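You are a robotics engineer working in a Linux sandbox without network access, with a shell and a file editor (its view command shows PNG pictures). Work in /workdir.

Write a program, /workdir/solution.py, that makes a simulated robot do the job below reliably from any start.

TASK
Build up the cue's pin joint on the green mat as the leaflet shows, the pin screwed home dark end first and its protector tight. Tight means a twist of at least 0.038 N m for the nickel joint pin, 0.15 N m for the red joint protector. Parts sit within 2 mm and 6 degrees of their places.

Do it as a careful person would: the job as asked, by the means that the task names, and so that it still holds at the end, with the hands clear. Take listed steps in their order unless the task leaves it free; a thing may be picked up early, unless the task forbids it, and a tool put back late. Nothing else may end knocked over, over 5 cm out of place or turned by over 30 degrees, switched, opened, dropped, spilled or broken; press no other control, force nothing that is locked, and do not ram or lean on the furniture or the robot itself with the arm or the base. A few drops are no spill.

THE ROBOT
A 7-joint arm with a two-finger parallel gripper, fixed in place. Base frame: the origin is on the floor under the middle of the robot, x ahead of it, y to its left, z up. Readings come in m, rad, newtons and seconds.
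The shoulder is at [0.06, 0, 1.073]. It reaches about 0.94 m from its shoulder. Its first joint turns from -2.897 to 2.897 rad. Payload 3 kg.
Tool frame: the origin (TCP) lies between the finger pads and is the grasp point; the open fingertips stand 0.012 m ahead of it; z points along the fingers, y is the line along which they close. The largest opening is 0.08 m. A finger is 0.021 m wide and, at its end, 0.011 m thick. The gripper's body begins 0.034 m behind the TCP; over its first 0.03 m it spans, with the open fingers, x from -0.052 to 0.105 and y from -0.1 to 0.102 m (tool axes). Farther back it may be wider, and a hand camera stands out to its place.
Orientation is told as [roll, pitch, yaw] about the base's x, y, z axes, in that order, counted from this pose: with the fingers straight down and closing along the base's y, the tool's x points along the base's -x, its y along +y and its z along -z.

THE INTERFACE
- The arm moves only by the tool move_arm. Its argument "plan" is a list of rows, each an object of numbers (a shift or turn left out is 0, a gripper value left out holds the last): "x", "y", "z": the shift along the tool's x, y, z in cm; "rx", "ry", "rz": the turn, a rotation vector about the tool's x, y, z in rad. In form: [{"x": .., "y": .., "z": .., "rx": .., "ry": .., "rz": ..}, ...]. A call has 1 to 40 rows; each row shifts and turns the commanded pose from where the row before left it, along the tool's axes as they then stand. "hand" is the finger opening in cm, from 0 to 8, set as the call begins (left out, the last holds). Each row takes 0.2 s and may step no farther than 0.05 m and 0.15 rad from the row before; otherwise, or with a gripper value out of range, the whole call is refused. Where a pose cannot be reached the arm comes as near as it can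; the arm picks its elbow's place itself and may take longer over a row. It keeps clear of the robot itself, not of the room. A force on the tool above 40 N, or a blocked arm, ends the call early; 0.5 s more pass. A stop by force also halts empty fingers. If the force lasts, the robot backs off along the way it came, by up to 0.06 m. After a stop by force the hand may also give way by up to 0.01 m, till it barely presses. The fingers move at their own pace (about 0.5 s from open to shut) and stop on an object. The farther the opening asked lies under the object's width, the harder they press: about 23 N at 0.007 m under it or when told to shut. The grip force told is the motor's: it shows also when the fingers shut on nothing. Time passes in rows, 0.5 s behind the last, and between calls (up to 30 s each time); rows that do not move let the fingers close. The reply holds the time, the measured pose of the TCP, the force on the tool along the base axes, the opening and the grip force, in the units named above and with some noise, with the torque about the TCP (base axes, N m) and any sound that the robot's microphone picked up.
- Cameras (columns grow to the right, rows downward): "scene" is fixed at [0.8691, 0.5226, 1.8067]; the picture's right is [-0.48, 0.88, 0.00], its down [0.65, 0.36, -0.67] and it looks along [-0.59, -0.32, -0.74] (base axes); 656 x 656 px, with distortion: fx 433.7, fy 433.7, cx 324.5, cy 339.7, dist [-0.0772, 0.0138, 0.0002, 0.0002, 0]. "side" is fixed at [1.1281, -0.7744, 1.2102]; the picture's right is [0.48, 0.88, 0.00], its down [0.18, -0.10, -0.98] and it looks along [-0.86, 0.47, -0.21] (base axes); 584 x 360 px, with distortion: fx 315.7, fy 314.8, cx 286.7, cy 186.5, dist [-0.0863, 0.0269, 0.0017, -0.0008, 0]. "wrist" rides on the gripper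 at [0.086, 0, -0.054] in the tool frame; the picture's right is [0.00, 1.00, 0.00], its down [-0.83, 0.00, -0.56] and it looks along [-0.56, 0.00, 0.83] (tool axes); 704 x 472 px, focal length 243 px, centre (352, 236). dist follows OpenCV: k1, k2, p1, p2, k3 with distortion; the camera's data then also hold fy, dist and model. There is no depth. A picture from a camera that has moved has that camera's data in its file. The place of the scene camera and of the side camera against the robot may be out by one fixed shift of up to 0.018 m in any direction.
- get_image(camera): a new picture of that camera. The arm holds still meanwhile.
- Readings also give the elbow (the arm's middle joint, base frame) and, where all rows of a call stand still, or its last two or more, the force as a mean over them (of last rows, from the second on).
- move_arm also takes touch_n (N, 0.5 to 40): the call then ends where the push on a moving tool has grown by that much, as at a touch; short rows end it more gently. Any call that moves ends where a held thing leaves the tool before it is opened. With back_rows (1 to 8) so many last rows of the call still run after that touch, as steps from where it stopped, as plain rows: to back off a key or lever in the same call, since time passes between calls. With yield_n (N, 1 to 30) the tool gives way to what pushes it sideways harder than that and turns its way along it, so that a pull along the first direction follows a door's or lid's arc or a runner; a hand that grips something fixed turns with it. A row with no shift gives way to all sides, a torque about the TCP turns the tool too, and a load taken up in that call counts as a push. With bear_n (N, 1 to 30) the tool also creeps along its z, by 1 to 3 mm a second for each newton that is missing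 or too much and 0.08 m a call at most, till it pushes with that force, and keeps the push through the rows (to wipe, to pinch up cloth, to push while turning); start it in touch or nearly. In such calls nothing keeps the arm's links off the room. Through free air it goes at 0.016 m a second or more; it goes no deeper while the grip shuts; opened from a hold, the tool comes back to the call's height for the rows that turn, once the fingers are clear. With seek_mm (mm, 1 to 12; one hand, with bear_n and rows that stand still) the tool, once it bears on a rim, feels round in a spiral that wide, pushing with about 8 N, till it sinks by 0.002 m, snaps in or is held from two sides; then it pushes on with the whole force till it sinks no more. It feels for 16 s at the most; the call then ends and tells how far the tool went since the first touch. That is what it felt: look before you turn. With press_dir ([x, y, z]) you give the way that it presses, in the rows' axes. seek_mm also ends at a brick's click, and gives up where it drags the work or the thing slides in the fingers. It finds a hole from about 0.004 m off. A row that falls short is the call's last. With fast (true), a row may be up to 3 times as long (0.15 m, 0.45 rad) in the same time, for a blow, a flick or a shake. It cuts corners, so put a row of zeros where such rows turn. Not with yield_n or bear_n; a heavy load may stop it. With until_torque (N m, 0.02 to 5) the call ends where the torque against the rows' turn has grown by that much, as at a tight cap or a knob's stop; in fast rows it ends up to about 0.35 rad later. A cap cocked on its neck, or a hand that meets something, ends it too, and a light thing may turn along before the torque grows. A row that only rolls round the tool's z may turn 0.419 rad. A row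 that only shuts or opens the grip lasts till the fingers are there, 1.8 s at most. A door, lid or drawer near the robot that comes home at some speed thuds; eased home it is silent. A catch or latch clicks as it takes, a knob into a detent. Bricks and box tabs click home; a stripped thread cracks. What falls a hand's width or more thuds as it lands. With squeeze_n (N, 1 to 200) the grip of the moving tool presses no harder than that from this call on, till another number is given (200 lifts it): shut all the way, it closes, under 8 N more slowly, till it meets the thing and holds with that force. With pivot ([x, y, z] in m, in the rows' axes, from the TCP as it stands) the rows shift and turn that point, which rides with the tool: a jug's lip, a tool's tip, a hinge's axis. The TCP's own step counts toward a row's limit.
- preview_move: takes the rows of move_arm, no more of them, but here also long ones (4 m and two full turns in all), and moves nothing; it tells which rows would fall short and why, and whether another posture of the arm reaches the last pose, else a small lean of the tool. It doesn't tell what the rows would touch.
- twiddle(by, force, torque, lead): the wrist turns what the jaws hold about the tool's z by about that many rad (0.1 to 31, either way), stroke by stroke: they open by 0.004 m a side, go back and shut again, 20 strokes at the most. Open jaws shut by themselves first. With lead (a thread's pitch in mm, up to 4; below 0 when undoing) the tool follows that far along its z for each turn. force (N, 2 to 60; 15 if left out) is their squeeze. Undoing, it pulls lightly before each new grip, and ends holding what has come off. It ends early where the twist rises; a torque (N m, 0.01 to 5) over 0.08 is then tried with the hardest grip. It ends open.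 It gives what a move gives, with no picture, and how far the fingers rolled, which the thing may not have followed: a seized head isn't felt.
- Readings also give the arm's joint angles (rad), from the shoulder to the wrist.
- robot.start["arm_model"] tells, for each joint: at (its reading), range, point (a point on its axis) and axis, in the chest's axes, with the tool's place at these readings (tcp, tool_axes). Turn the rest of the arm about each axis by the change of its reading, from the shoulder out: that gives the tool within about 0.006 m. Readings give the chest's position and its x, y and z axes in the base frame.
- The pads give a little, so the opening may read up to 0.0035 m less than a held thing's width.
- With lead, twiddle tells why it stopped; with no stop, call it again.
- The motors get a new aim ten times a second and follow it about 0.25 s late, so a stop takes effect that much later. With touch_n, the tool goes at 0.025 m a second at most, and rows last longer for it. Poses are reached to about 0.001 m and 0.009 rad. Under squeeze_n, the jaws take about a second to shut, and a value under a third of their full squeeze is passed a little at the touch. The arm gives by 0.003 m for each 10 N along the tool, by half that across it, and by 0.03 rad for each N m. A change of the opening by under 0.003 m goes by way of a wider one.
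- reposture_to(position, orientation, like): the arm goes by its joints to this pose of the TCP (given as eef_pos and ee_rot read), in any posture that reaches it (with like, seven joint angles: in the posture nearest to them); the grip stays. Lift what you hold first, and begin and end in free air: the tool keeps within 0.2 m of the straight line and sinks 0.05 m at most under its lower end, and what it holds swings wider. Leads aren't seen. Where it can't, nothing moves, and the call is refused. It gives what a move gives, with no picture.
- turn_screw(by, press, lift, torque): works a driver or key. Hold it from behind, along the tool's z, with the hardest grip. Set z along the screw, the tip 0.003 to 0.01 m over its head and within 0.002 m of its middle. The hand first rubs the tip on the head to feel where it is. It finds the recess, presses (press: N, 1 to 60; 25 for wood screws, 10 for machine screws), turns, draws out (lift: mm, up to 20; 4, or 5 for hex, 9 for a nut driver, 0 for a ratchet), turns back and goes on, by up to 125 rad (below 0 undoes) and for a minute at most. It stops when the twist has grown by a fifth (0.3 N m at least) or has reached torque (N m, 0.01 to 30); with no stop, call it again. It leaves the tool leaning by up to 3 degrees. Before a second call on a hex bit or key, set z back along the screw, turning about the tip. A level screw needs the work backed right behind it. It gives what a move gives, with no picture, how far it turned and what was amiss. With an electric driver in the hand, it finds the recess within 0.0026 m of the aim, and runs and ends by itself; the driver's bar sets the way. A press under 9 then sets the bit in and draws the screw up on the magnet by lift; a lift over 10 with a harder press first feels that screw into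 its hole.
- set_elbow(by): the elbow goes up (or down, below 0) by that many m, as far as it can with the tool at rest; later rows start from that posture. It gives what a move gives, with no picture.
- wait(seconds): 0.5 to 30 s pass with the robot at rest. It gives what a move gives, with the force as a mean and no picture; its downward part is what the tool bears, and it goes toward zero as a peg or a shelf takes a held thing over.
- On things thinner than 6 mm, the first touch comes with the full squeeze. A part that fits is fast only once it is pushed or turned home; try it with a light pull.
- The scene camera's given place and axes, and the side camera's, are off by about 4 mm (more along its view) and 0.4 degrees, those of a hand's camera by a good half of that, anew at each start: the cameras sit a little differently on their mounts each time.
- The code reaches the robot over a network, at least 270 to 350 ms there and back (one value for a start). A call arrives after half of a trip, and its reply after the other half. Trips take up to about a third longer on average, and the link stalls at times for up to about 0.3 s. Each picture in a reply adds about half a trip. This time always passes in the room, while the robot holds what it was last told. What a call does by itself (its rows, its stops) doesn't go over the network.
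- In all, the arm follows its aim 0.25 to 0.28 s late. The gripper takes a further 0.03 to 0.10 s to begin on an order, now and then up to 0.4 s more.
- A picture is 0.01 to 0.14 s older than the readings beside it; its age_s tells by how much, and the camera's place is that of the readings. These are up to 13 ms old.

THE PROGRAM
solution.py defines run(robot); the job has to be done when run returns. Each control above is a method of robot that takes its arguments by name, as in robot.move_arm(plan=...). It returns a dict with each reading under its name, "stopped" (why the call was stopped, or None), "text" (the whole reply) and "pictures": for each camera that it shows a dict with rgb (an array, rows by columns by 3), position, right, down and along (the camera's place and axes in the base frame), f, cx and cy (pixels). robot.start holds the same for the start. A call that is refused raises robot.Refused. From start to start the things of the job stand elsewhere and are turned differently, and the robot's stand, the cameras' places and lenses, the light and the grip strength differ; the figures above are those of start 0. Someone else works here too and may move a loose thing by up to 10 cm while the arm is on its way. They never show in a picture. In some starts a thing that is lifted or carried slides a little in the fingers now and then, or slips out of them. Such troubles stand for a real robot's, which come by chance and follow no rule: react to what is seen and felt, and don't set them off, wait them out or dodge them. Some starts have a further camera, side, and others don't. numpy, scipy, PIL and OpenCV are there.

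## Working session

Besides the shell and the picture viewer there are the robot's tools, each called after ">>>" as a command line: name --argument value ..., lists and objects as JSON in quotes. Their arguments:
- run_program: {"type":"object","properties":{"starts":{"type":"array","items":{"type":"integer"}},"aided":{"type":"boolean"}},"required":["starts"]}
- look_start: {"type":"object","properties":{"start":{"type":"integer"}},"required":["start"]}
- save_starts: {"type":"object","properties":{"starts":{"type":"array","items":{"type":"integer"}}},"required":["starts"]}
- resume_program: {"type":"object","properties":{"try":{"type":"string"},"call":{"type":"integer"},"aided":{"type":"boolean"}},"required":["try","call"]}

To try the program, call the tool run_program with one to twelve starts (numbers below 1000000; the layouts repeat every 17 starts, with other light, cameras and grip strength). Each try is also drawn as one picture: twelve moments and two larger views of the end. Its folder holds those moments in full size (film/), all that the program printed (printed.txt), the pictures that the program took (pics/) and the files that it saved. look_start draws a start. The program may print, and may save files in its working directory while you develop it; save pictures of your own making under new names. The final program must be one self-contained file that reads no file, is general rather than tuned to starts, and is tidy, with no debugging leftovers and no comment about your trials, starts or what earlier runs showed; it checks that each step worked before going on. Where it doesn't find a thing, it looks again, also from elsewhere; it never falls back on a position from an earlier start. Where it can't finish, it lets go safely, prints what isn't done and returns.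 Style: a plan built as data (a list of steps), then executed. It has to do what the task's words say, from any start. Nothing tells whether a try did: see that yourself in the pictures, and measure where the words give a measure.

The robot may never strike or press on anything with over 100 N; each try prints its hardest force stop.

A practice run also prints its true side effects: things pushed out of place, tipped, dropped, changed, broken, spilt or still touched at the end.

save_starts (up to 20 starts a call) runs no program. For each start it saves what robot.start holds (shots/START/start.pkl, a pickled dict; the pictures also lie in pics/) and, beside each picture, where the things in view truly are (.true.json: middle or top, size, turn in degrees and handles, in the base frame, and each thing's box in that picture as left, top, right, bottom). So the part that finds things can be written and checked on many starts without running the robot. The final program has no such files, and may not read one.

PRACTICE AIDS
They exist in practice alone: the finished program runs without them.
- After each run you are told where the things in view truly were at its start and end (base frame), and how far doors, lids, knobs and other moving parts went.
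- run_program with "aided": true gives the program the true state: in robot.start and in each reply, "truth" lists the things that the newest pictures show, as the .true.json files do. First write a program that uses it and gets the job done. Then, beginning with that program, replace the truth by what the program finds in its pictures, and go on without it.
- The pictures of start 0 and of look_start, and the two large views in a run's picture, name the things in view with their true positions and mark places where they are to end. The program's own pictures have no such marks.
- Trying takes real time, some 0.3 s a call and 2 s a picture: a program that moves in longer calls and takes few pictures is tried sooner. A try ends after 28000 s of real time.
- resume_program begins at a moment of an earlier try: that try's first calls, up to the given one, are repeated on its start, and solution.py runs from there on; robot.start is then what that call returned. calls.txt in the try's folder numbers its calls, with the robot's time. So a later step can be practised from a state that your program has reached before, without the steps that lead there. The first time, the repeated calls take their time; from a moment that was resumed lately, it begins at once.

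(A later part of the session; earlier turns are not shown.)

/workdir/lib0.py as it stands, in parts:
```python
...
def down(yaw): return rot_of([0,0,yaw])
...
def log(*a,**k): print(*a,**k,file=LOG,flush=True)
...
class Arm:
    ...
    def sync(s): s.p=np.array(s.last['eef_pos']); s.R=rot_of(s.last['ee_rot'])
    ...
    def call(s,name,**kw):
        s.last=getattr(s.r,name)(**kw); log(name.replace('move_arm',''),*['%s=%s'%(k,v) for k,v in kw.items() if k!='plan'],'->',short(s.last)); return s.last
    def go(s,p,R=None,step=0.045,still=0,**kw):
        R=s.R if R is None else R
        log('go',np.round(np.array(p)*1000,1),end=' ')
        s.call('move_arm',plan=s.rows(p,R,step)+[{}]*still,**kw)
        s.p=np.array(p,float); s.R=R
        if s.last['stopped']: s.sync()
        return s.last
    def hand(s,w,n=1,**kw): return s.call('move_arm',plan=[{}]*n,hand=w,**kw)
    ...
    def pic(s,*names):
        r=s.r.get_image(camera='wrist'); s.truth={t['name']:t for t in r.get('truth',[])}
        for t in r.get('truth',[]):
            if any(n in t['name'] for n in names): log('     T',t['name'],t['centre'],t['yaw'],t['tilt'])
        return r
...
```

```bash
cd /workdir && R=$(ls -d runs/*_start10 | tail -1); cut -c1-170 $R/log.txt | grep -v -E '^go \[[ 0-9.]+ 900\. \]' ; tail -3 $R/calls.txt; ls $R/pics | tr '\n' ' '
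```

```text
go [ 393.9  396.6 1050. ]  -> t1 p 394.6 395.5 1051.4 r 0.002 0.002 0.000 F -0.2 0.4 -1.0 M 0.01 -0.02 0.02 w 80.0 g 0 
go [ 390.  500. 1000.]  -> t4 p 391.3 501.2 1000.3 r -0.001 0.004 1.576 F -0.5 1.1 -0.3 M -0.02 0.00 0.01 w 80.0 g 0 
===== black joint ring
go [399. 508. 900.]  hand=3.6 -> t6 p 400.9 508.6 900.5 r -0.003 0.000 1.573 F 0.1 0.6 -0.3 M -0.01 0.00 -0.02 w 35.9 g 0 
go [399. 508. 765.]  -> t8 p 400.6 507.1 766.8 r -0.008 0.000 1.571 F -0.7 -1.7 5.0 M 0.03 -0.13 -0.03 w 35.6 g 0 
     T black joint ring [0.399, 0.508, 0.742] 83.0 0
go [399. 508. 745.]  touch_n=2 -> t10 p 400.9 507.1 766.9 r -0.011 -0.002 1.571 F 0.0 -1.6 2.0 M 0.04 0.01 -0.01 w 35.8 g 0 stopped in row 2: TOUCH
go [400.9 507.1 767.4]  -> t11 p 400.7 507.3 767.1 r -0.005 0.004 1.571 F -0.4 -0.7 0.3 M 0.04 -0.02 0.02 w 35.8 g 0 
 hand=0 -> t13 p 400.5 507.5 767.3 r -0.001 0.000 1.573 F 0.0 0.1 0.2 M -0.01 -0.03 0.00 w 0.1 g 30 
go [399. 508. 900.]  -> t14 p 399.7 508.0 901.5 r -0.001 0.000 1.572 F -0.7 -0.6 0.2 M 0.05 0.00 0.00 w 0.1 g 31 
go [390. 603. 900.]  -> t16 p 391.7 606.4 900.1 r -0.001 0.005 1.571 F 0.6 0.1 1.0 M -0.02 0.02 -0.01 w 0.1 g 31 
go [390.  603.  839.2]  -> t17 p 391.6 604.0 838.0 r -0.001 0.002 1.571 F 0.0 0.2 -0.1 M -0.01 -0.02 0.01 w 0.1 g 30 
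     T black joint ring [0.399, 0.508, 0.742] 83.0 0
go [381.  698.  838.2]  -> t20 p 382.3 698.5 834.6 r -0.001 0.003 1.571 F -0.1 0.1 -0.5 M 0.01 0.03 -0.01 w 0.1 g 30 
go [381.  698.  830.2]  touch_n=3 -> t21 p 381.5 699.8 829.5 r -0.001 0.002 1.571 F -0.9 0.6 -0.8 M 0.04 -0.02 -0.01 w 0.1 g 30 
     T black joint ring [0.399, 0.508, 0.742] 83.0 0
go [381.  698.  802.2]  touch_n=4 -> t25 p 381.8 699.1 802.0 r -0.001 0.002 1.571 F -0.5 0.1 -0.4 M 0.01 -0.04 0.01 w 0.1 g 30 
     T black joint ring [0.399, 0.508, 0.742] 83.0 0
 hand=3.6 -> t27 p 381.8 699.1 801.9 r -0.001 0.002 1.571 F -0.4 0.2 0.2 M 0.03 -0.01 0.01 w 36.0 g 0 
go [381. 698. 900.]  -> t28 p 381.6 700.5 901.5 r -0.001 0.002 1.570 F -1.1 0.1 0.6 M 0.00 -0.01 0.03 w 36.0 g 0 
     T black joint ring [0.399, 0.508, 0.742] 83.0 0
     T purple stitch ring [0.246, 0.399, 0.743] -17.0 0
     T brass joint ring [0.535, 0.514, 0.742] -35.0 0
     T cream joint collar [0.437, 0.52, 0.748] 102.0 0
     T black stitch ring [0.71, 0.583, 0.853] 0.0 0
===== purple stitch ring
go [246. 399. 900.]  hand=3.6 -> t32 p 248.4 398.8 903.6 r 0.005 0.002 1.572 F 0.2 0.9 0.2 M 0.01 -0.02 0.04 w 36.0 g 0 
go [246. 399. 765.]  -> t33 p 244.1 400.1 765.8 r 0.008 0.003 1.574 F 0.1 0.6 1.3 M 0.00 -0.04 0.01 w 36.0 g 0 
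     T purple stitch ring [0.246, 0.399, 0.743] -17.0 0
go [246. 399. 745.]  touch_n=2 -> t37 p 246.2 399.4 751.6 r 0.008 0.003 1.572 F -0.5 0.1 -0.8 M -0.01 0.01 -0.01 w 36.0 g 0 stopped in row 9: TOUCH
go [246.2 399.4 752.1]  -> t38 p 243.6 399.2 753.1 r 0.008 0.001 1.572 F -0.1 0.4 -0.4 M 0.01 0.01 -0.02 w 36.0 g 0 
 hand=0 -> t39 p 243.6 399.1 752.9 r 0.008 0.003 1.572 F 0.0 -0.1 0.0 M 0.00 0.04 -0.03 w 20.7 g 39 
go [246. 399. 900.]  -> t41 p 243.6 398.7 898.9 r 0.008 0.003 1.572 F -0.1 0.9 0.1 M -0.02 0.02 -0.01 w 20.7 g 39 
go [390. 603. 900.]  -> t43 p 391.8 604.1 902.8 r 0.008 0.003 1.572 F 0.1 0.2 0.6 M -0.04 -0.05 -0.01 w 20.7 g 39 
go [390.  603.  839.2]  -> t45 p 389.4 602.5 840.8 r 0.008 0.001 1.572 F -0.1 0.1 -0.2 M 0.02 -0.02 -0.01 w 20.7 g 39 
     T purple stitch ring [0.39, 0.603, 0.832] -16.0 0
go [390.  603.  838.2]  -> t46 p 389.7 603.6 840.8 r 0.008 0.003 1.572 F 0.1 -0.4 0.8 M -0.01 0.01 0.01 w 20.7 g 40 
go [390.  603.  830.2]  touch_n=3 -> t48 p 390.8 602.5 832.2 r 0.008 0.001 1.572 F 0.1 1.3 1.4 M 0.03 0.00 0.00 w 20.7 g 39 
     T purple stitch ring [0.39, 0.603, 0.823] -16.0 0
go [390.  603.  806.2]  touch_n=4 -> t51 p 389.6 603.3 807.8 r 0.008 0.003 1.572 F 0.9 0.1 0.3 M -0.01 0.01 0.02 w 20.7 g 39 
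     T purple stitch ring [0.39, 0.603, 0.798] -16.0 0
 hand=3.6 -> t54 p 389.6 603.3 808.0 r 0.008 0.003 1.572 F 0.1 -0.1 0.0 M -0.01 0.04 -0.02 w 35.8 g 0 
go [390. 603. 900.]  -> t55 p 389.4 602.0 902.2 r 0.008 0.001 1.572 F 0.1 -0.4 -0.1 M 0.00 -0.02 0.01 w 35.8 g 0 
     T black joint ring [0.399, 0.508, 0.742] 83.0 0
     T purple stitch ring [0.39, 0.603, 0.795] -16.0 0
     T brass joint ring [0.535, 0.514, 0.742] -35.0 0
     T cream joint collar [0.437, 0.52, 0.748] 102.0 0
     T black stitch ring [0.71, 0.583, 0.853] 0.0 0
===== brass joint ring
go [535. 514. 900.]  hand=3.6 -> t57 p 534.0 514.3 903.0 r 0.012 0.002 1.572 F -0.3 0.6 -0.5 M -0.05 -0.01 0.02 w 35.8 g 0 
go [535. 514. 765.]  -> t59 p 535.8 513.8 766.4 r 0.002 -0.001 1.571 F 0.0 -0.7 0.1 M 0.01 -0.01 0.01 w 35.8 g 0 
     T brass joint ring [0.535, 0.514, 0.742] -35.0 0
go [535. 514. 745.]  touch_n=2 -> t62 p 534.7 514.4 751.9 r 0.002 -0.001 1.571 F -1.3 -0.9 0.8 M 0.03 -0.02 -0.02 w 35.8 g 0 stopped in row 10: TOUCH
go [534.7 514.4 752.4]  -> t63 p 534.6 514.4 751.9 r 0.002 -0.001 1.571 F -0.1 -0.3 0.0 M -0.02 0.02 -0.04 w 35.8 g 0 
 hand=0 -> t65 p 534.6 514.5 751.9 r 0.002 -0.001 1.571 F 0.0 -0.1 -0.0 M -0.01 -0.02 -0.03 w 21.2 g 39 
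go [535. 514. 900.]  -> t67 p 534.8 510.9 898.8 r 0.004 -0.001 1.571 F 0.1 0.2 -0.4 M 0.03 0.00 0.02 w 21.2 g 39 
go [390. 603. 900.]  -> t68 p 388.2 602.5 902.4 r 0.002 -0.001 1.571 F -0.1 0.1 -0.2 M 0.02 0.00 0.03 w 21.2 g 39 
go [390.  603.  839.2]  -> t70 p 389.4 601.5 839.7 r 0.002 -0.001 1.571 F 0.2 -0.1 -0.6 M -0.01 -0.01 -0.02 w 21.2 g 39 
     T brass joint ring [0.389, 0.601, 0.83] -36.0 0
go [391.  605.  838.2]  -> t72 p 390.3 603.8 839.1 r 0.002 -0.001 1.571 F -0.2 0.1 -0.5 M -0.03 -0.01 0.01 w 21.2 g 38 
go [391.  605.  830.2]  touch_n=3 -> t74 p 390.2 606.0 834.0 r 0.002 -0.001 1.571 F -0.2 0.3 0.4 M 0.03 0.01 0.00 w 21.2 g 40 stopped in row 5: TOUCH
     T brass joint ring [0.39, 0.604, 0.824] -36.0 0
go [392.2 605.  838.2]  -> t75 p 392.9 604.2 837.8 r 0.002 -0.003 1.571 F 0.1 -0.5 0.7 M 0.02 -0.02 0.03 w 21.2 g 39 
go [392.2 605.  830.2]  touch_n=3 -> t77 p 392.0 604.6 834.9 r 0.002 -0.001 1.571 F 0.0 0.6 -1.2 M -0.01 0.02 0.02 w 21.2 g 39 stopped in row 5: TOUCH
     T brass joint ring [0.393, 0.604, 0.824] -36.0 0
go [391.6 606.  838.2]  -> t79 p 392.3 606.3 838.1 r 0.002 -0.001 1.573 F 0.6 -0.7 -0.2 M 0.01 -0.01 0.02 w 21.2 g 40 
go [391.6 606.  830.2]  touch_n=3 -> t80 p 392.8 605.7 834.3 r 0.002 -0.001 1.571 F -0.1 0.1 -0.3 M -0.02 0.01 0.00 w 21.2 g 39 stopped in row 4: TOUCH
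     T brass joint ring [0.392, 0.605, 0.824] -36.0 1
go [390.4 606.  838.2]  -> t82 p 390.8 604.7 838.5 r 0.002 -0.001 1.573 F 0.2 0.3 -0.2 M -0.03 -0.01 -0.02 w 21.2 g 39 
go [390.4 606.  830.2]  touch_n=3 -> t84 p 390.2 605.5 834.3 r 0.002 -0.001 1.571 F -1.2 0.0 -0.2 M -0.02 0.00 0.03 w 21.2 g 39 stopped in row 5: TOUCH
     T brass joint ring [0.391, 0.605, 0.824] -36.0 1
go [389.8 605.  838.2]  -> t85 p 390.5 605.5 838.1 r 0.002 -0.001 1.571 F -0.4 -0.6 0.0 M 0.01 0.02 0.04 w 21.2 g 39 
go [389.8 605.  830.2]  touch_n=3 -> t87 p 390.5 604.6 834.6 r 0.002 -0.001 1.571 F 0.2 -0.3 0.1 M -0.02 0.01 0.00 w 21.2 g 40 stopped in row 4: TOUCH
     T brass joint ring [0.39, 0.605, 0.824] -36.0 2
go [390.4 604.  838.2]  -> t89 p 390.0 604.6 838.4 r 0.002 -0.001 1.571 F 0.9 0.7 0.4 M 0.04 0.04 -0.06 w 21.2 g 39 
go [390.4 604.  830.2]  touch_n=3 -> t90 p 389.8 605.4 832.9 r 0.002 -0.001 1.571 F -0.4 -0.6 0.2 M 0.02 0.01 -0.03 w 21.2 g 39 stopped in row 5: TOUCH
     T brass joint ring [0.39, 0.604, 0.824] -36.0 2
go [391.6 604.  838.2]  -> t92 p 391.2 603.4 838.2 r 0.002 -0.001 1.571 F 0.1 1.0 0.6 M 0.00 -0.02 0.01 w 21.2 g 39 
go [391.6 604.  830.2]  touch_n=3 -> t94 p 390.4 603.7 832.0 r 0.002 -0.001 1.571 F -1.2 0.1 0.5 M 0.02 0.04 -0.02 w 21.2 g 39 stopped in row 5: TOUCH
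     T brass joint ring [0.391, 0.603, 0.823] -36.0 2
go [391.6 604.  812.2]  touch_n=4 -> t96 p 390.5 603.8 832.1 r 0.002 -0.001 1.571 F -1.0 0.7 0.1 M -0.01 -0.02 0.00 w 21.2 g 39 stopped in row 2: TOUCH
     T brass joint ring [0.391, 0.603, 0.823] -36.0 2
 hand=3.6 -> t98 p 391.8 604.0 831.9 r 0.002 -0.001 1.571 F 0.0 0.2 0.0 M 0.00 -0.01 0.00 w 36.2 g 0 
     T black joint ring [0.399, 0.508, 0.742] 83.0 0
     T purple stitch ring [0.39, 0.603, 0.795] -16.0 0
     T brass joint ring [0.39, 0.603, 0.8] -20.0 0
     T cream joint collar [0.437, 0.52, 0.748] 102.0 0
     T black stitch ring [0.71, 0.583, 0.853] 0.0 0
===== cream joint collar
go [438. 519. 900.]  hand=3.6 -> t102 p 437.0 518.8 901.9 r 0.002 -0.004 1.572 F -0.2 0.5 0.2 M -0.03 -0.04 0.01 w 36.2 g 0 
go [438. 519. 765.]  -> t104 p 438.8 516.7 767.0 r 0.003 0.000 1.571 F 0.2 -0.5 1.0 M 0.00 0.02 0.02 w 36.2 g 0 
     T cream joint collar [0.437, 0.52, 0.748] 102.0 0
go [438. 519. 745.]  touch_n=2 -> t107 p 438.0 517.3 751.7 r 0.003 0.000 1.571 F 0.4 0.4 0.5 M 0.01 0.00 0.00 w 36.2 g 0 stopped in row 10: TOUCH
go [438.  517.3 752.2]  -> t108 p 438.1 517.3 751.7 r 0.003 0.000 1.571 F -0.1 -0.1 0.5 M -0.03 0.01 -0.02 w 36.2 g 0 
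 hand=0 -> t110 p 438.1 517.3 751.7 r 0.003 0.000 1.571 F -0.3 0.1 -0.4 M 0.02 0.01 -0.04 w 21.0 g 39 
go [438. 519. 900.]  -> t112 p 438.3 519.4 900.6 r 0.003 0.001 1.571 F -0.3 0.1 -0.1 M -0.04 -0.03 0.03 w 21.0 g 39 
go [390. 603. 900.]  -> t113 p 390.7 603.6 900.8 r 0.002 0.001 1.571 F 0.1 0.6 0.0 M 0.00 0.01 0.00 w 21.0 g 38 
go [390.  603.  839.2]  -> t115 p 389.0 601.2 839.2 r 0.003 0.000 1.571 F 0.0 0.5 -0.3 M 0.01 -0.02 0.01 w 21.0 g 40 
     T cream joint collar [0.391, 0.604, 0.836] 103.0 0
go [389.  602.  838.2]  -> t116 p 388.7 600.9 838.4 r 0.003 0.000 1.571 F 0.8 -0.6 0.4 M 0.02 -0.01 -0.01 w 21.0 g 38 
go [389.  602.  830.2]  touch_n=3 -> t118 p 390.1 602.6 833.8 r 0.003 0.000 1.571 F 0.1 0.1 -0.5 M -0.01 0.00 0.01 w 21.0 g 39 stopped in row 5: TOUCH
     T cream joint collar [0.39, 0.604, 0.83] 103.0 0
go [390.2 602.  838.2]  -> t120 p 389.7 600.5 837.9 r 0.003 0.000 1.571 F 0.5 0.6 0.3 M 0.00 0.00 -0.01 w 21.0 g 39 
go [390.2 602.  830.2]  touch_n=3 -> t122 p 389.8 603.4 832.9 r 0.003 0.000 1.571 F 0.7 -0.4 0.3 M 0.00 0.02 -0.01 w 21.0 g 39 stopped in row 5: TOUCH
     T cream joint collar [0.39, 0.604, 0.83] 103.0 0
go [389.6 603.  838.2]  -> t124 p 390.2 602.7 837.2 r 0.003 0.000 1.571 F 0.5 0.6 -0.6 M 0.04 -0.01 0.00 w 21.0 g 38 
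go [389.6 603.  830.2]  touch_n=3 -> t126 p 390.8 602.5 832.6 r 0.003 0.000 1.571 F 1.0 0.0 -0.3 M 0.03 0.01 -0.01 w 21.0 g 39 stopped in row 5: TOUCH
     T cream joint collar [0.39, 0.604, 0.83] 103.0 0
go [388.4 603.  838.2]  -> t127 p 386.5 602.6 837.2 r 0.003 0.000 1.571 F 1.3 0.2 -0.4 M -0.03 -0.01 -0.02 w 21.0 g 39 
go [388.4 603.  830.2]  touch_n=3 -> t129 p 387.2 601.6 833.1 r 0.003 0.000 1.571 F -0.4 -0.5 0.6 M -0.03 0.01 0.01 w 21.0 g 40 stopped in row 5: TOUCH
     T cream joint collar [0.387, 0.604, 0.83] 103.0 0
go [387.8 602.  838.2]  -> t131 p 388.7 603.2 838.8 r 0.003 0.000 1.571 F 0.2 -0.1 -0.8 M 0.02 -0.04 0.00 w 21.0 g 39 
go [387.8 602.  830.2]  touch_n=3 -> t133 p 387.9 603.0 833.4 r 0.003 0.000 1.571 F -0.1 -0.5 0.0 M 0.01 0.01 -0.01 w 21.0 g 39 stopped in row 5: TOUCH
     T cream joint collar [0.388, 0.605, 0.83] 103.0 0
go [388.4 601.  838.2]  -> t135 p 388.4 600.9 838.5 r 0.003 0.000 1.571 F -0.4 -0.3 -0.9 M 0.02 -0.01 0.00 w 21.0 g 39 
go [388.4 601.  830.2]  touch_n=3 -> t137 p 389.3 602.3 832.9 r 0.003 0.000 1.571 F 0.0 -0.7 -0.3 M -0.02 0.01 0.00 w 21.0 g 39 stopped in row 5: TOUCH
     T cream joint collar [0.389, 0.603, 0.83] 103.0 0
go [389.6 601.  838.2]  -> t138 p 388.0 598.4 837.5 r 0.003 0.000 1.571 F 0.6 0.1 -0.4 M 0.00 -0.02 -0.03 w 21.0 g 39 
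go [389.6 601.  830.2]  touch_n=3 -> t140 p 389.1 601.3 832.9 r 0.003 0.000 1.571 F 0.6 0.6 0.9 M -0.01 0.02 0.03 w 21.0 g 39 stopped in row 5: TOUCH
     T cream joint collar [0.389, 0.602, 0.83] 103.0 0
     T cream joint collar [0.389, 0.602, 0.83] 103.0 0
go [389.6 601.  816.2]  touch_n=4 -> t143 p 389.0 601.1 833.0 r -0.001 -0.006 1.571 F 1.7 1.8 0.8 M 0.04 -0.03 0.00 w 21.0 g 39 stopped in row 3: TOUCH
     T cream joint collar [0.389, 0.602, 0.83] 103.0 0
 hand=3.6 -> t145 p 387.5 598.6 832.2 r 0.002 0.000 1.572 F 0.4 0.7 0.4 M -0.02 -0.01 -0.03 w 36.1 g 0 
     T black joint ring [0.352, 0.532, 0.742] 83.0 0
     T purple stitch ring [0.39, 0.603, 0.795] -16.0 0
     T brass joint ring [0.39, 0.603, 0.8] -20.0 0
     T cream joint collar [0.39, 0.603, 0.81] 87.0 0
     T black stitch ring [0.71, 0.583, 0.853] 0.0 0
===== nickel joint pin
go [471. 453. 900.]  hand=3.0 -> t149 p 472.0 453.5 901.5 r 0.001 0.009 1.571 F 0.2 0.3 0.3 M 0.00 0.04 0.00 w 30.2 g 0 
go [471. 453. 820.]  -> t152 p 469.5 450.2 822.6 r 0.001 0.009 1.571 F 0.2 0.3 -0.2 M -0.01 0.04 -0.02 w 30.2 g 0 
     T nickel joint pin [0.471, 0.453, 0.788] 0.0 0
 hand=0 -> t154 p 469.5 450.3 822.6 r 0.000 0.009 1.571 F 0.4 0.1 0.0 M -0.01 -0.06 -0.01 w 7.8 g 39 
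     T nickel joint pin [0.47, 0.453, 0.788] 0.0 0
go [471. 453. 850.]  -> t156 p 469.3 451.2 851.9 r 0.001 0.009 1.571 F 0.1 0.0 -0.2 M -0.01 0.02 0.01 w 7.8 g 40 
     T nickel joint pin [0.47, 0.453, 0.818] 0.0 0
go [471. 453. 920.]  -> t158 p 471.7 451.8 919.6 r 0.001 0.009 1.571 F 0.2 1.3 -0.4 M -0.02 0.00 0.00 w 7.8 g 39 
go [390. 603. 920.]  -> t160 p 389.3 602.5 919.6 r 0.001 0.010 1.570 F 0.8 0.5 0.8 M 0.03 0.06 -0.03 w 7.8 g 39 
go [390. 603. 897.]  -> t161 p 388.7 601.9 896.8 r 0.001 0.009 1.571 F 0.0 -0.2 -0.9 M -0.05 -0.01 0.01 w 7.8 g 39 
     T nickel joint pin [0.388, 0.602, 0.863] 0.0 0
121 159.7 s move_arm
122 161.2 s move_arm
123 161.6 s get_image
000_scene.json 000_scene.png 000_side.json 000_side.png 000_wrist.json 000_wrist.png 003_wrist.json 003_wrist.png 007_wrist.json 007_wrist.png 015_wrist.json 015_wrist.png 019_wrist.json 019_wrist.png 022_wrist.json 022_wrist.png 025_wrist.json 025_wrist.png 029_wrist.json 029_wrist.png 038_wrist.json 038_wrist.png 042_wrist.json 042_wrist.png 044_wrist.json 044_wrist.png 048_wrist.json 048_wrist.png 051_wrist.json 051_wrist.png 060_wrist.json 060_wrist.png 064_wrist.json 064_wrist.png 067_wrist.json 067_wrist.png 071_wrist.json 071_wrist.png 074_wrist.json 074_wrist.png 078_wrist.json 078_wrist.png 081_wrist.json 081_wrist.png 085_wrist.json 085_wrist.png 087_wrist.json 087_wrist.png 091_wrist.json 091_wrist.png 094_wrist.json 094_wrist.png 103_wrist.json 103_wrist.png 106_wrist.json 106_wrist.png 110_wrist.json 110_wrist.png 113_wrist.json 113_wrist.png 117_wrist.json 117_wrist.png 120_wrist.json 120_wrist.png 124_wrist.json 124_wrist.png 127_wrist.json 127_wrist.png 128_wrist.json 128_wrist.png 131_wrist.json 131_wrist.png 134_wrist.json 134_wrist.png 138_wrist.json 138_wrist.png 140_wrist.json 140_wrist.png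 142_wrist.json 142_wrist.png 147_wrist.json 147_wrist.png 
```

```bash
cd /workdir && cat lib0.py > solution.py && cat >> solution.py <<'EOF'
def run(robot):
    a=Arm(robot); R=down(np.pi/2); S=np.array([0.39,0.603,0.822]); Z=np.array([0,0,1.]) if 0 else np.array([0,0,1.])
EOF
cat lib0.py > solution.py && cat >> solution.py <<'EOF'
def run(robot):
    robot.start=robot.wait(seconds=0.5)
    a=Arm(robot); a.p=np.array([0.39,0.603,0.897]); a.R=R=down(np.pi/2); S=np.array([0.39,0.603,0.822]); Z=np.array([0,0,1.])
    nm='nickel joint pin'
    a.go(a.p+[0.0015,0.001,0],still=2); a.pic(nm)
    a.go(a.p-Z*0.04,step=0.002,touch_n=3); a.pic(nm)
    a.call('move_arm',plan=[{}]*5,bear_n=6,seek_mm=4); log(a.last['text']); a.pic(nm)
    for k in range(4):
        a.call('twiddle',by=6.3,force=15,torque=0.05,lead=1.5); log(a.last['text']); a.pic(nm)
EOF
```

```text
(no output)
```

>>> resume_program --try "012_start10" --call 123 --aided true

```text
start 10: the program ran to its end; ended at 311 s after 15 calls; force stops 0; side effects: none; picture: runs/013_start10/film.png
truly, at the start (base frame, m): black joint ring middle [0.399, 0.508, 0.742], turned 83.0 degrees; purple stitch ring middle [0.246, 0.399, 0.743], turned -17.0 degrees; brass joint ring middle [0.535, 0.514, 0.742], turned -35.0 degrees; cream joint collar middle [0.438, 0.519, 0.748], turned 102.0 degrees; nickel joint pin middle [0.471, 0.453, 0.788], turned 0.0 degrees; red joint protector middle [0.383, 0.382, 0.764], turned -133.0 degrees; joint parts board middle [0.39, 0.453, 0.755], turned 0.0 degrees; blue chalk box middle [0.14, 0.478, 0.751], turned 8.0 degrees; screw-in bumper middle [0.71, 0.583, 0.875], turned 0.0 degrees; cream butt cap middle [0.71, 0.583, 0.872], turned 0.0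 degrees; black stitch ring middle [0.71, 0.583, 0.853], turned 0.0 degrees; green tip tin middle [0.14, 0.573, 0.748], turned -6.0 degrees; cracked sleeve middle [0.71, 0.583, 0.818], turned 0.0 degrees
truly, at the end (base frame, m): black joint ring middle [0.398, 0.507, 0.742], turned 83.0 degrees; purple stitch ring middle [0.39, 0.603, 0.795], turned -28.0 degrees; brass joint ring middle [0.535, 0.514, 0.742], turned -35.0 degrees; cream joint collar middle [0.39, 0.603, 0.806], turned 97.0 degrees; nickel joint pin middle [0.39, 0.603, 0.822], turned 13.0 degrees; red joint protector middle [0.383, 0.382, 0.764], turned -133.0 degrees; joint parts board middle [0.39, 0.453, 0.755], turned 0.0 degrees; pin joint leaflet middle [0.342, 0.814, 0.873], turned 2.0 degrees; green tip tin middle [0.14, 0.573, 0.748], turned -6.0 degrees; blue chalk box middle [0.14, 0.478, 0.751], turned 8.0 degrees; black stitch ring middle [0.71, 0.583, 0.853], turned 0.0 degrees; cream butt cap middle [0.71, 0.583, 0.872], turned 0.0 degrees; cracked sleeve middle [0.71, 0.583, 0.818], turned 0.0 degrees; screw-in bumper middle [0.71, 0.583, 0.875], turned 0.0 degrees; white mailer right inner wall middle [0.038, 0.5, 0.741], turned to 0.0 degrees (shut 90.0, open 0.0); white mailer right wall top middle [0.005, 0.5, 0.741], turned to 0.0 degrees (shut 90.0, open 0.0)
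truly, parts that move: white mailer right inner wall turns from 90 (shut) to 0 (open) degrees: 0 at the start, 0 to 0 on the way, 0 at the end; white mailer right wall top turns from 90 (shut) to 0 (open) degrees: 0 at the start, 0 to 0 on the way, 0 at the end; white mailer right front ear turns from 90 (shut) to 0 (open) degrees: -0 at the start, -0 to -0 on the way, -0 at the end; white mailer right outer wall turns from 90 (shut) to 0 (open) degrees: -0 at the start, -0 to -0 on the way, -0 at the end; white mailer right back ear turns from 90 (shut) to 0 (open) degrees: 0 at the start, 0 to 0 on the way, 0 at the end; white mailer front wall turns from 90 (shut) to 0 (open) degrees: 0 at the start, 0 to 0 on the way, 0 at the end; white mailer right lid wing turns from 90 (shut) to 0 (open) degrees: 0 at the start, 0 to 0 on the way, 0 at the end
```

```bash
cd /workdir && R=$(ls -d runs/*_start10 | tail -1); cut -c1-420 $R/log.txt | grep -v -E '^(joint|elbow|chest|stops so|time_s|eef_pos|ee_rot|ft_force|torque|grip_w|grasp_f)' ; tail -3 $R/calls.txt; ls $R/pics | tr '\n' ' '
```

```text
go [391.5 604.  897. ]  -> t160 p 390.8 602.4 886.5 r 0.002 0.008 1.569 F 0.1 -0.1 -0.5 M 0.00 -0.02 0.00 w 8.1 g 39 
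     T nickel joint pin [0.391, 0.605, 0.862] 0.0 0
go [391.5 604.  857. ]  touch_n=3 -> t162 p 390.4 603.1 885.4 r 0.002 0.008 1.569 F 0.7 0.1 0.0 M -0.04 0.00 -0.01 w 8.1 g 39 stopped in row 3: TOUCH
     T nickel joint pin [0.391, 0.605, 0.86] 0.0 0
 bear_n=6 seek_mm=4 -> t168 p 390.0 601.6 857.6 r -0.003 0.004 1.568 F -0.5 -1.1 2.5 M -0.03 0.02 0.04 w 8.1 g 40 the tool went since the first touch: [-0.0011, -0.0018, -0.0276] | stopped in row 5: it sank and bears again, or is held from two sides; the commanded pose is now the measured one
mean force: [-0.52, -1.07, 2.54]
the tool went since the first touch: [-0.0011, -0.0018, -0.0276]
stopped in row 5: it sank and bears again, or is held from two sides; the commanded pose is now the measured one
     T nickel joint pin [0.39, 0.603, 0.833] 0.0 0
twiddle by=6.3 force=15 torque=0.05 lead=1.5 -> t196 p 390.9 603.2 855.5 r -0.002 0.006 1.541 F 0.0 0.0 -0.1 M 0.01 -0.01 -0.03 w 15.6 g 0 fingers rolled: 6.301 | strokes: 4
mean force: [0.01, 0.0, -0.06]
fingers rolled: 6.301
strokes: 4
     T nickel joint pin [0.39, 0.603, 0.83] -1.0 0
twiddle by=6.3 force=15 torque=0.05 lead=1.5 -> t232 p 390.3 602.6 853.6 r -0.005 0.012 1.533 F 0.3 -0.1 0.1 M -0.01 0.00 0.02 w 15.3 g 0 fingers rolled: 6.301 | strokes: 6
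mean force: [0.26, -0.1, 0.07]
fingers rolled: 6.301
strokes: 6
     T nickel joint pin [0.39, 0.603, 0.827] -2.0 0
twiddle by=6.3 force=15 torque=0.05 lead=1.5 -> t268 p 390.2 604.0 851.1 r -0.010 0.010 1.520 F 0.3 -0.1 -0.1 M 0.01 0.00 0.00 w 15.4 g 0 fingers rolled: 6.301 | strokes: 6
mean force: [0.3, -0.12, -0.14]
fingers rolled: 6.301
strokes: 6
     T nickel joint pin [0.39, 0.603, 0.825] -2.0 0
twiddle by=6.3 force=15 torque=0.05 lead=1.5 -> t310 p 389.0 603.3 850.3 r 0.000 0.014 1.686 F 0.0 0.1 -0.1 M 0.02 0.00 -0.03 w 15.4 g 0 fingers rolled: 5.812 | strokes: 7 | stopped: the twist at the wrist rose to the torque asked for
mean force: [0.04, 0.09, -0.07]
fingers rolled: 5.812
strokes: 7
stopped: the twist at the wrist rose to the torque asked for
     T nickel joint pin [0.39, 0.603, 0.822] 13.0 0
136 268.3 s get_image
137 310.1 s twiddle
138 310.4 s get_image
148_wrist.json 148_wrist.png 151_wrist.json 151_wrist.png 153_wrist.json 153_wrist.png 156_wrist.json 156_wrist.png 159_wrist.json 159_wrist.png 162_wrist.json 162_wrist.png 165_wrist.json 165_wrist.png 168_wrist.json 168_wrist.png 
```

```bash
cd /workdir && cat lib0.py > solution.py && cat >> solution.py <<'EOF'
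def run(robot):
    a=Arm(robot); R=down(np.pi/2); S=np.array([0.39,0.603,0.822]); Z=np.array([0,0,1.])
    a.last=robot.wait(seconds=0.5); a.sync()
    nm='nickel joint pin'
    a.pic(nm)
    for tq in (0.05,0.07,0.1,0.15):
        a.call('twiddle',by=3,force=15,torque=tq,lead=2.54); a.pic(nm)
    a.sync(); a.go(a.p+Z*0.06); a.go([0.383,0.382,0.92],R,hand=4.0); a.pic(nm)
    nm='red joint protector'
    a.go([0.383,0.382,0.778],still=2); a.pic(nm); a.hand(0,3); a.pic(nm); a.go([0.383,0.382,0.92]); a.go([0.39,0.603,0.92]); a.go([0.39,0.603,0.905],still=2); a.pic(nm)
    a.go(a.p-Z*0.05,step=0.002,touch_n=3); a.pic(nm)
    a.call('move_arm',plan=[{}]*5,bear_n=6,seek_mm=4);  a.pic(nm)
    for k in range(3):
        a.call('twiddle',by=15,force=15,torque=0.2,lead=2.54); a.pic(nm)
        if a.last['stopped']: break
    for tq in (0.2,0.3,0.45,0.7,1.0):
        a.call('twiddle',by=3,force=15,torque=tq,lead=2.54); a.pic(nm,'pin')
EOF
```

```text
(no output)
```

>>> resume_program --try "013_start10" --call 138 --aided true

```text
start 10: the program crashed; ended at 302 s after 0 calls; force stops 0; side effects: none; picture: runs/014_start10/film.png
truly, at the start (base frame, m): black joint ring middle [0.399, 0.508, 0.742], turned 83.0 degrees; purple stitch ring middle [0.246, 0.399, 0.743], turned -17.0 degrees; brass joint ring middle [0.535, 0.514, 0.742], turned -35.0 degrees; cream joint collar middle [0.438, 0.519, 0.748], turned 102.0 degrees; nickel joint pin middle [0.471, 0.453, 0.788], turned 0.0 degrees; red joint protector middle [0.383, 0.382, 0.764], turned -133.0 degrees; joint parts board middle [0.39, 0.453, 0.755], turned 0.0 degrees; blue chalk box middle [0.14, 0.478, 0.751], turned 8.0 degrees; screw-in bumper middle [0.71, 0.583, 0.875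], turned 0.0 degrees; cream butt cap middle [0.71, 0.583, 0.872], turned 0.0 degrees; black stitch ring middle [0.71, 0.583, 0.853], turned 0.0 degrees; green tip tin middle [0.14, 0.573, 0.748], turned -6.0 degrees; cracked sleeve middle [0.71, 0.583, 0.818], turned 0.0 degrees
truly, at the end (base frame, m): black joint ring middle [0.398, 0.507, 0.742], turned 83.0 degrees; purple stitch ring middle [0.39, 0.603, 0.795], turned -28.0 degrees; brass joint ring middle [0.535, 0.514, 0.742], turned -35.0 degrees; cream joint collar middle [0.39, 0.603, 0.806], turned 97.0 degrees; nickel joint pin middle [0.39, 0.603, 0.822], turned 8.0 degrees; red joint protector middle [0.383, 0.382, 0.764], turned -133.0 degrees; joint parts board middle [0.39, 0.453, 0.755], turned 0.0 degrees; pin joint leaflet middle [0.342, 0.814, 0.873], turned 2.0 degrees; green tip tin middle [0.14, 0.573, 0.748], turned -6.0 degrees; blue chalk box middle [0.14, 0.478, 0.751], turned 8.0 degrees; black stitch ring middle [0.71, 0.583, 0.853], turned 0.0 degrees; cream butt cap middle [0.71, 0.583, 0.872], turned 0.0 degrees; cracked sleeve middle [0.71, 0.583, 0.818], turned 0.0 degrees; screw-in bumper middle [0.71, 0.583, 0.875], turned 0.0 degrees; white mailer right inner wall middle [0.038, 0.5, 0.741], turned to 0.0 degrees (shut 90.0, open 0.0); white mailer right wall top middle [0.005, 0.5, 0.741], turned to 0.0 degrees (shut 90.0, open 0.0)
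truly, parts that move: white mailer right inner wall turns from 90 (shut) to 0 (open) degrees: 0 at the start, 0 to 0 on the way, 0 at the end; white mailer right wall top turns from 90 (shut) to 0 (open) degrees: 0 at the start, 0 to 0 on the way, 0 at the end
Traceback (most recent call last):
  File "solution.py", line 51, in run
    a=Arm(robot); R=down(np.pi/2); S=np.array([0.39,0.603,0.822]); Z=np.array([0,0,1.])
  File "solution.py", line 15, in __init__
    s.r=robot; s.last=robot.start; s.sync()
                                   ~~~~~~^^
  File "solution.py", line 16, in sync
    def sync(s): s.p=np.array(s.last['eef_pos']); s.R=rot_of(s.last['ee_rot'])
                              ~~~~~~^^^^^^^^^^^
KeyError: 'eef_pos'
```

```bash
cd /workdir && R=$(ls -d runs/*_start10 | tail -1); cut -c1-420 $R/log.txt | grep -v leaflet ; tail -3 $R/calls.txt; ls $R/pics | tr '\n' ' '
```

```text
136 259.6 s get_image
137 301.3 s twiddle
138 301.4 s get_image
170_wrist.json 170_wrist.png 
```

```bash
cd /workdir && sed -i "s/s.r=robot; s.last=robot.start; s.sync()/s.r=robot; s.last=robot.start if 'eef_pos' in robot.start else robot.wait(seconds=0.5); s.sync()/" lib0.py solution.py
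```

```text
(no output)
```

>>> resume_program --try "013_start10" --call 138 --aided true

```text
start 10: the program ran to its end; ended at 607 s after 40 calls; force stops 0; side effects: none; picture: runs/015_start10/film.png
truly, at the start (base frame, m): black joint ring middle [0.399, 0.508, 0.742], turned 83.0 degrees; purple stitch ring middle [0.246, 0.399, 0.743], turned -17.0 degrees; brass joint ring middle [0.535, 0.514, 0.742], turned -35.0 degrees; cream joint collar middle [0.438, 0.519, 0.748], turned 102.0 degrees; nickel joint pin middle [0.471, 0.453, 0.788], turned 0.0 degrees; red joint protector middle [0.383, 0.382, 0.764], turned -133.0 degrees; joint parts board middle [0.39, 0.453, 0.755], turned 0.0 degrees; blue chalk box middle [0.14, 0.478, 0.751], turned 8.0 degrees; screw-in bumper middle [0.71, 0.583, 0.875], turned 0.0 degrees; cream butt cap middle [0.71, 0.583, 0.872], turned 0.0 degrees; black stitch ring middle [0.71, 0.583, 0.853], turned 0.0 degrees; green tip tin middle [0.14, 0.573, 0.748], turned -6.0 degrees; cracked sleeve middle [0.71, 0.583, 0.818], turned 0.0 degrees
truly, at the end (base frame, m): black joint ring middle [0.398, 0.507, 0.742], turned 83.0 degrees; purple stitch ring middle [0.39, 0.603, 0.795], turned -28.0 degrees; brass joint ring middle [0.535, 0.514, 0.742], turned -35.0 degrees; cream joint collar middle [0.39, 0.603, 0.806], turned 97.0 degrees; red joint protector middle [0.39, 0.603, 0.847], turned -133.0 degrees; joint parts board middle [0.39, 0.453, 0.755], turned 0.0 degrees; pin joint leaflet middle [0.342, 0.814, 0.873], turned 2.0 degrees; green tip tin middle [0.14, 0.573, 0.748], turned -6.0 degrees; blue chalk box middle [0.14, 0.478, 0.751], turned 8.0 degrees; black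 stitch ring middle [0.71, 0.583, 0.853], turned 0.0 degrees; cream butt cap middle [0.71, 0.583, 0.872], turned 0.0 degrees; screw-in bumper middle [0.71, 0.583, 0.875], turned 0.0 degrees; cracked sleeve middle [0.71, 0.583, 0.818], turned 0.0 degrees; white mailer right inner wall middle [0.038, 0.5, 0.741], turned to 0.0 degrees (shut 90.0, open 0.0); white mailer right wall top middle [0.005, 0.5, 0.741], turned to 0.0 degrees (shut 90.0, open 0.0); white mailer right back ear middle [-0.038, 0.583, 0.741], turned to 0.0 degrees (shut 90.0, open 0.0)
truly, parts that move: white mailer right inner wall turns from 90 (shut) to 0 (open) degrees: 0 at the start, 0 to 0 on the way, 0 at the end; white mailer right wall top turns from 90 (shut) to 0 (open) degrees: 0 at the start, 0 to 0 on the way, 0 at the end; white mailer right front ear turns from 90 (shut) to 0 (open) degrees: -0 at the start, -0 to -0 on the way, -0 at the end; white mailer right outer wall turns from 90 (shut) to 0 (open) degrees: -0 at the start, -0 to -0 on the way, -0 at the end; white mailer right back ear turns from 90 (shut) to 0 (open) degrees: 0 at the start, 0 to 0 on the way, 0 at the end
```

```bash
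cd /workdir && R=$(ls -d runs/*_start10 | tail -1); cut -c1-420 $R/log.txt | grep -v leaflet ; tail -3 $R/calls.txt; ls $R/pics | grep png | tr '\n' ' '
```

```text
     T nickel joint pin [0.39, 0.603, 0.822] 8.0 0
twiddle by=3 force=15 torque=0.05 lead=2.54 -> t316 p 389.9 601.9 849.1 r -0.001 0.008 1.378 F -0.1 0.0 0.1 M -0.01 0.00 0.00 w 15.5 g 0 fingers rolled: 0.035 | strokes: 2 | stopped: the twist at the wrist rose to the torque asked for
     T nickel joint pin [0.39, 0.603, 0.822] 1.0 0
twiddle by=3 force=15 torque=0.07 lead=2.54 -> t328 p 390.0 601.8 849.0 r 0.001 0.007 1.238 F -0.0 -0.0 0.1 M 0.01 0.00 0.01 w 15.3 g 0 fingers rolled: 0.017 | strokes: 2 | stopped: the twist at the wrist rose to the torque asked for
     T nickel joint pin [0.39, 0.603, 0.822] 2.0 0
twiddle by=3 force=15 torque=0.1 lead=2.54 -> t341 p 390.2 602.1 849.2 r -0.001 0.005 0.862 F 0.2 0.3 -0.0 M 0.01 0.03 0.00 w 15.3 g 0 fingers rolled: 0.297 | strokes: 2 | stopped: the twist at the wrist rose to the torque asked for
     T nickel joint pin [0.39, 0.603, 0.822] 3.0 0
twiddle by=3 force=15 torque=0.15 lead=2.54 -> t360 p 390.0 601.7 849.3 r -0.002 0.010 -0.046 F 0.0 0.1 -0.0 M -0.03 0.00 0.02 w 15.3 g 0 fingers rolled: 3.002 | strokes: 3
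     T nickel joint pin [0.39, 0.603, 0.822] 0.0 0
go [390.  601.7 909.3]  -> t362 p 389.5 604.2 907.3 r -0.002 0.010 -0.046 F 0.9 1.6 -0.4 M 0.00 -0.01 0.04 w 15.3 g 0 
go [383. 382. 920.]  hand=4.0 -> t365 p 381.4 383.8 920.6 r -0.001 -0.005 1.572 F 0.5 0.4 0.1 M 0.00 0.00 -0.01 w 40.4 g 0 
     T nickel joint pin [0.39, 0.603, 0.822] 0.0 0
go [383. 382. 778.]  -> t367 p 381.1 384.2 778.3 r 0.000 -0.001 1.567 F 0.1 0.2 -0.7 M 0.02 -0.02 -0.04 w 40.4 g 0 
     T red joint protector [0.383, 0.382, 0.764] -133.0 0
 hand=0 -> t370 p 381.2 384.2 778.3 r 0.000 -0.001 1.567 F -0.2 0.2 -0.2 M 0.04 -0.02 -0.01 w 20.9 g 39 
     T red joint protector [0.382, 0.382, 0.764] -133.0 0
go [383. 382. 920.]  -> t372 p 381.3 381.9 920.8 r 0.000 -0.003 1.569 F 0.7 -1.2 0.1 M 0.00 0.01 -0.02 w 20.9 g 39 
go [390. 603. 920.]  -> t374 p 389.8 603.5 917.9 r -0.002 -0.001 1.569 F -0.5 -0.6 -0.7 M 0.00 -0.01 -0.02 w 20.9 g 39 
go [390. 603. 905.]  -> t375 p 388.5 602.4 903.3 r -0.001 0.002 1.567 F -0.1 0.0 -0.6 M -0.05 0.00 0.04 w 20.9 g 39 
     T red joint protector [0.389, 0.602, 0.889] -133.0 0
go [390. 603. 855.]  touch_n=3 -> t380 p 389.8 604.3 870.9 r -0.001 0.002 1.567 F 1.4 0.3 0.2 M 0.01 0.02 0.03 w 20.9 g 39 stopped in row 19: TOUCH
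     T red joint protector [0.39, 0.603, 0.857] -133.0 0
 bear_n=6 seek_mm=4 -> t385 p 389.9 604.4 870.9 r -0.004 0.001 1.569 F -0.7 -0.9 5.8 M 0.00 -0.04 0.01 w 20.9 g 39 the tool went since the first touch: [0.0, 0.0, 0.0] | stopped in row 5: it sank and bears again, or is held from two sides; the commanded pose is now the measured one
     T red joint protector [0.39, 0.603, 0.857] -133.0 0
twiddle by=15 force=15 torque=0.2 lead=2.54 -> t436 p 389.6 603.2 864.3 r -0.004 -0.008 -0.863 F 0.1 0.0 -0.2 M -0.02 0.00 -0.04 w 33.1 g 0 fingers rolled: 14.992 | strokes: 6
     T red joint protector [0.39, 0.603, 0.851] 86.0 0
twiddle by=15 force=15 torque=0.2 lead=2.54 -> t492 p 390.7 602.5 861.1 r -0.014 0.002 1.116 F 0.1 0.1 -0.1 M 0.00 -0.01 0.00 w 33.9 g 0 fingers rolled: 10.542 | strokes: 6 | stopped: the twist at the wrist rose to the torque asked for
     T red joint protector [0.39, 0.603, 0.847] -128.0 0
twiddle by=3 force=15 torque=0.2 lead=2.54 -> t512 p 386.0 606.3 859.8 r 0.004 -0.015 -0.883 F 0.3 0.3 0.2 M 0.01 -0.03 -0.03 w 33.2 g 0 fingers rolled: 3.002 | strokes: 3
     T red joint protector [0.39, 0.603, 0.847] -132.0 0
twiddle by=3 force=15 torque=0.3 lead=2.54 -> t537 p 388.4 604.0 860.8 r 0.001 -0.017 -0.744 F 0.2 -0.1 -0.0 M 0.00 0.02 0.00 w 33.2 g 0 fingers rolled: 3.002 | strokes: 3
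     T red joint protector [0.39, 0.603, 0.847] -133.0 0
twiddle by=3 force=15 torque=0.45 lead=2.54 -> t562 p 388.5 605.2 861.0 r -0.001 -0.013 -0.606 F 0.0 0.0 -0.0 M -0.02 -0.02 0.02 w 34.5 g 0 fingers rolled: 3.002 | strokes: 3
     T red joint protector [0.39, 0.603, 0.847] -133.0 0
twiddle by=3 force=15 torque=0.7 lead=2.54 -> t584 p 390.0 603.3 861.0 r -0.005 -0.013 -0.474 F 0.1 0.2 0.0 M -0.01 0.03 -0.01 w 34.2 g 0 fingers rolled: 3.002 | strokes: 3
     T red joint protector [0.39, 0.603, 0.847] -133.0 0
twiddle by=3 force=15 torque=1.0 lead=2.54 -> t607 p 391.5 602.2 862.5 r -0.009 -0.016 -0.330 F -0.0 -0.0 0.1 M 0.04 -0.03 0.01 w 33.5 g 0 fingers rolled: 3.002 | strokes: 3
     T red joint protector [0.39, 0.603, 0.847] -133.0 0
176 584.2 s get_image
177 606.6 s twiddle
178 606.9 s get_image
171_wrist.png 174_wrist.png 176_wrist.png 179_wrist.png 181_wrist.png 184_wrist.png 187_wrist.png 189_wrist.png 191_wrist.png 195_wrist.png 198_wrist.png 200_wrist.png 203_wrist.png 206_wrist.png 208_wrist.png 211_wrist.png 213_wrist.png 216_wrist.png 218_wrist.png 
```

```bash
cd /workdir && cat lib0.py > solution.py && cat >> solution.py <<'EOF'
def run(robot):
    a=Arm(robot); R=down(np.pi/2); S=np.array([0.39,0.603,0.822]); Z=np.array([0,0,1.])
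    nm='red joint protector'
    for z,sq in [(0.861,200),(0.861,22),(0.85,200),(0.85,22)]:
        log('====',z,sq)
        a.hand(4,2); a.go([0.39,0.603,z],R,still=2); a.hand(0,6,squeeze_n=sq); a.pic(nm)
        for k in range(6):
            a.call('move_arm',plan=[dict(rz=0.02 if k<3 else 0.1)]*2)
        a.pic(nm); a.sync()
        for tq in (0.12,0.16,0.2,0.3):
            a.hand(4,2); a.go([0.39,0.603,z],R,still=2); a.hand(0,6,squeeze_n=sq)
            a.call('move_arm',plan=[dict(rz=0.04)]*10,until_torque=tq); a.sync()
        a.pic(nm)
EOF
```

```text
(no output)
```

>>> resume_program --try "015_start10" --call 168 --aided true

```text
start 10: the program ran to its end; ended at 679 s after 113 calls; force stops 0; side effects: joint protector is still touched; picture: runs/016_start10/film.png
truly, at the start (base frame, m): black joint ring middle [0.399, 0.508, 0.742], turned 83.0 degrees; purple stitch ring middle [0.246, 0.399, 0.743], turned -17.0 degrees; brass joint ring middle [0.535, 0.514, 0.742], turned -35.0 degrees; cream joint collar middle [0.438, 0.519, 0.748], turned 102.0 degrees; nickel joint pin middle [0.471, 0.453, 0.788], turned 0.0 degrees; red joint protector middle [0.383, 0.382, 0.764], turned -133.0 degrees; joint parts board middle [0.39, 0.453, 0.755], turned 0.0 degrees; blue chalk box middle [0.14, 0.478, 0.751], turned 8.0 degrees; screw-in bumper middle [0.71, 0.583, 0.875], turned 0.0 degrees; cream butt cap middle [0.71, 0.583, 0.872], turned 0.0 degrees; black stitch ring middle [0.71, 0.583, 0.853], turned 0.0 degrees; green tip tin middle [0.14, 0.573, 0.748], turned -6.0 degrees; cracked sleeve middle [0.71, 0.583, 0.818], turned 0.0 degrees
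truly, at the end (base frame, m): black joint ring middle [0.398, 0.507, 0.742], turned 83.0 degrees; purple stitch ring middle [0.39, 0.603, 0.795], turned -28.0 degrees; brass joint ring middle [0.535, 0.514, 0.742], turned -35.0 degrees; cream joint collar middle [0.39, 0.603, 0.806], turned 97.0 degrees; red joint protector middle [0.39, 0.603, 0.847], turned -133.0 degrees; joint parts board middle [0.39, 0.453, 0.755], turned 0.0 degrees; pin joint leaflet middle [0.342, 0.814, 0.873], turned 2.0 degrees; green tip tin middle [0.14, 0.573, 0.748], turned -6.0 degrees; blue chalk box middle [0.14, 0.478, 0.751], turned 8.0 degrees; black stitch ring middle [0.71, 0.583, 0.853], turned 0.0 degrees; cream butt cap middle [0.71, 0.583, 0.872], turned 0.0 degrees; cracked sleeve middle [0.71, 0.583, 0.818], turned 0.0 degrees; screw-in bumper middle [0.71, 0.583, 0.875], turned 0.0 degrees; white mailer right inner wall middle [0.038, 0.5, 0.741], turned to 0.0 degrees (shut 90.0, open 0.0); white mailer right wall top middle [0.005, 0.5, 0.741], turned to 0.0 degrees (shut 90.0, open 0.0); white mailer right back ear middle [-0.038, 0.583, 0.741], turned to 0.0 degrees (shut 90.0, open 0.0)
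truly, parts that move: white mailer right inner wall turns from 90 (shut) to 0 (open) degrees: 0 at the start, 0 to 0 on the way, 0 at the end; white mailer right wall top turns from 90 (shut) to 0 (open) degrees: 0 at the start, 0 to 0 on the way, 0 at the end; white mailer right front ear turns from 90 (shut) to 0 (open) degrees: -0 at the start, -0 to -0 on the way, -0 at the end; white mailer right back ear turns from 90 (shut) to 0 (open) degrees: 0 at the start, 0 to 0 on the way, 0 at the end
```

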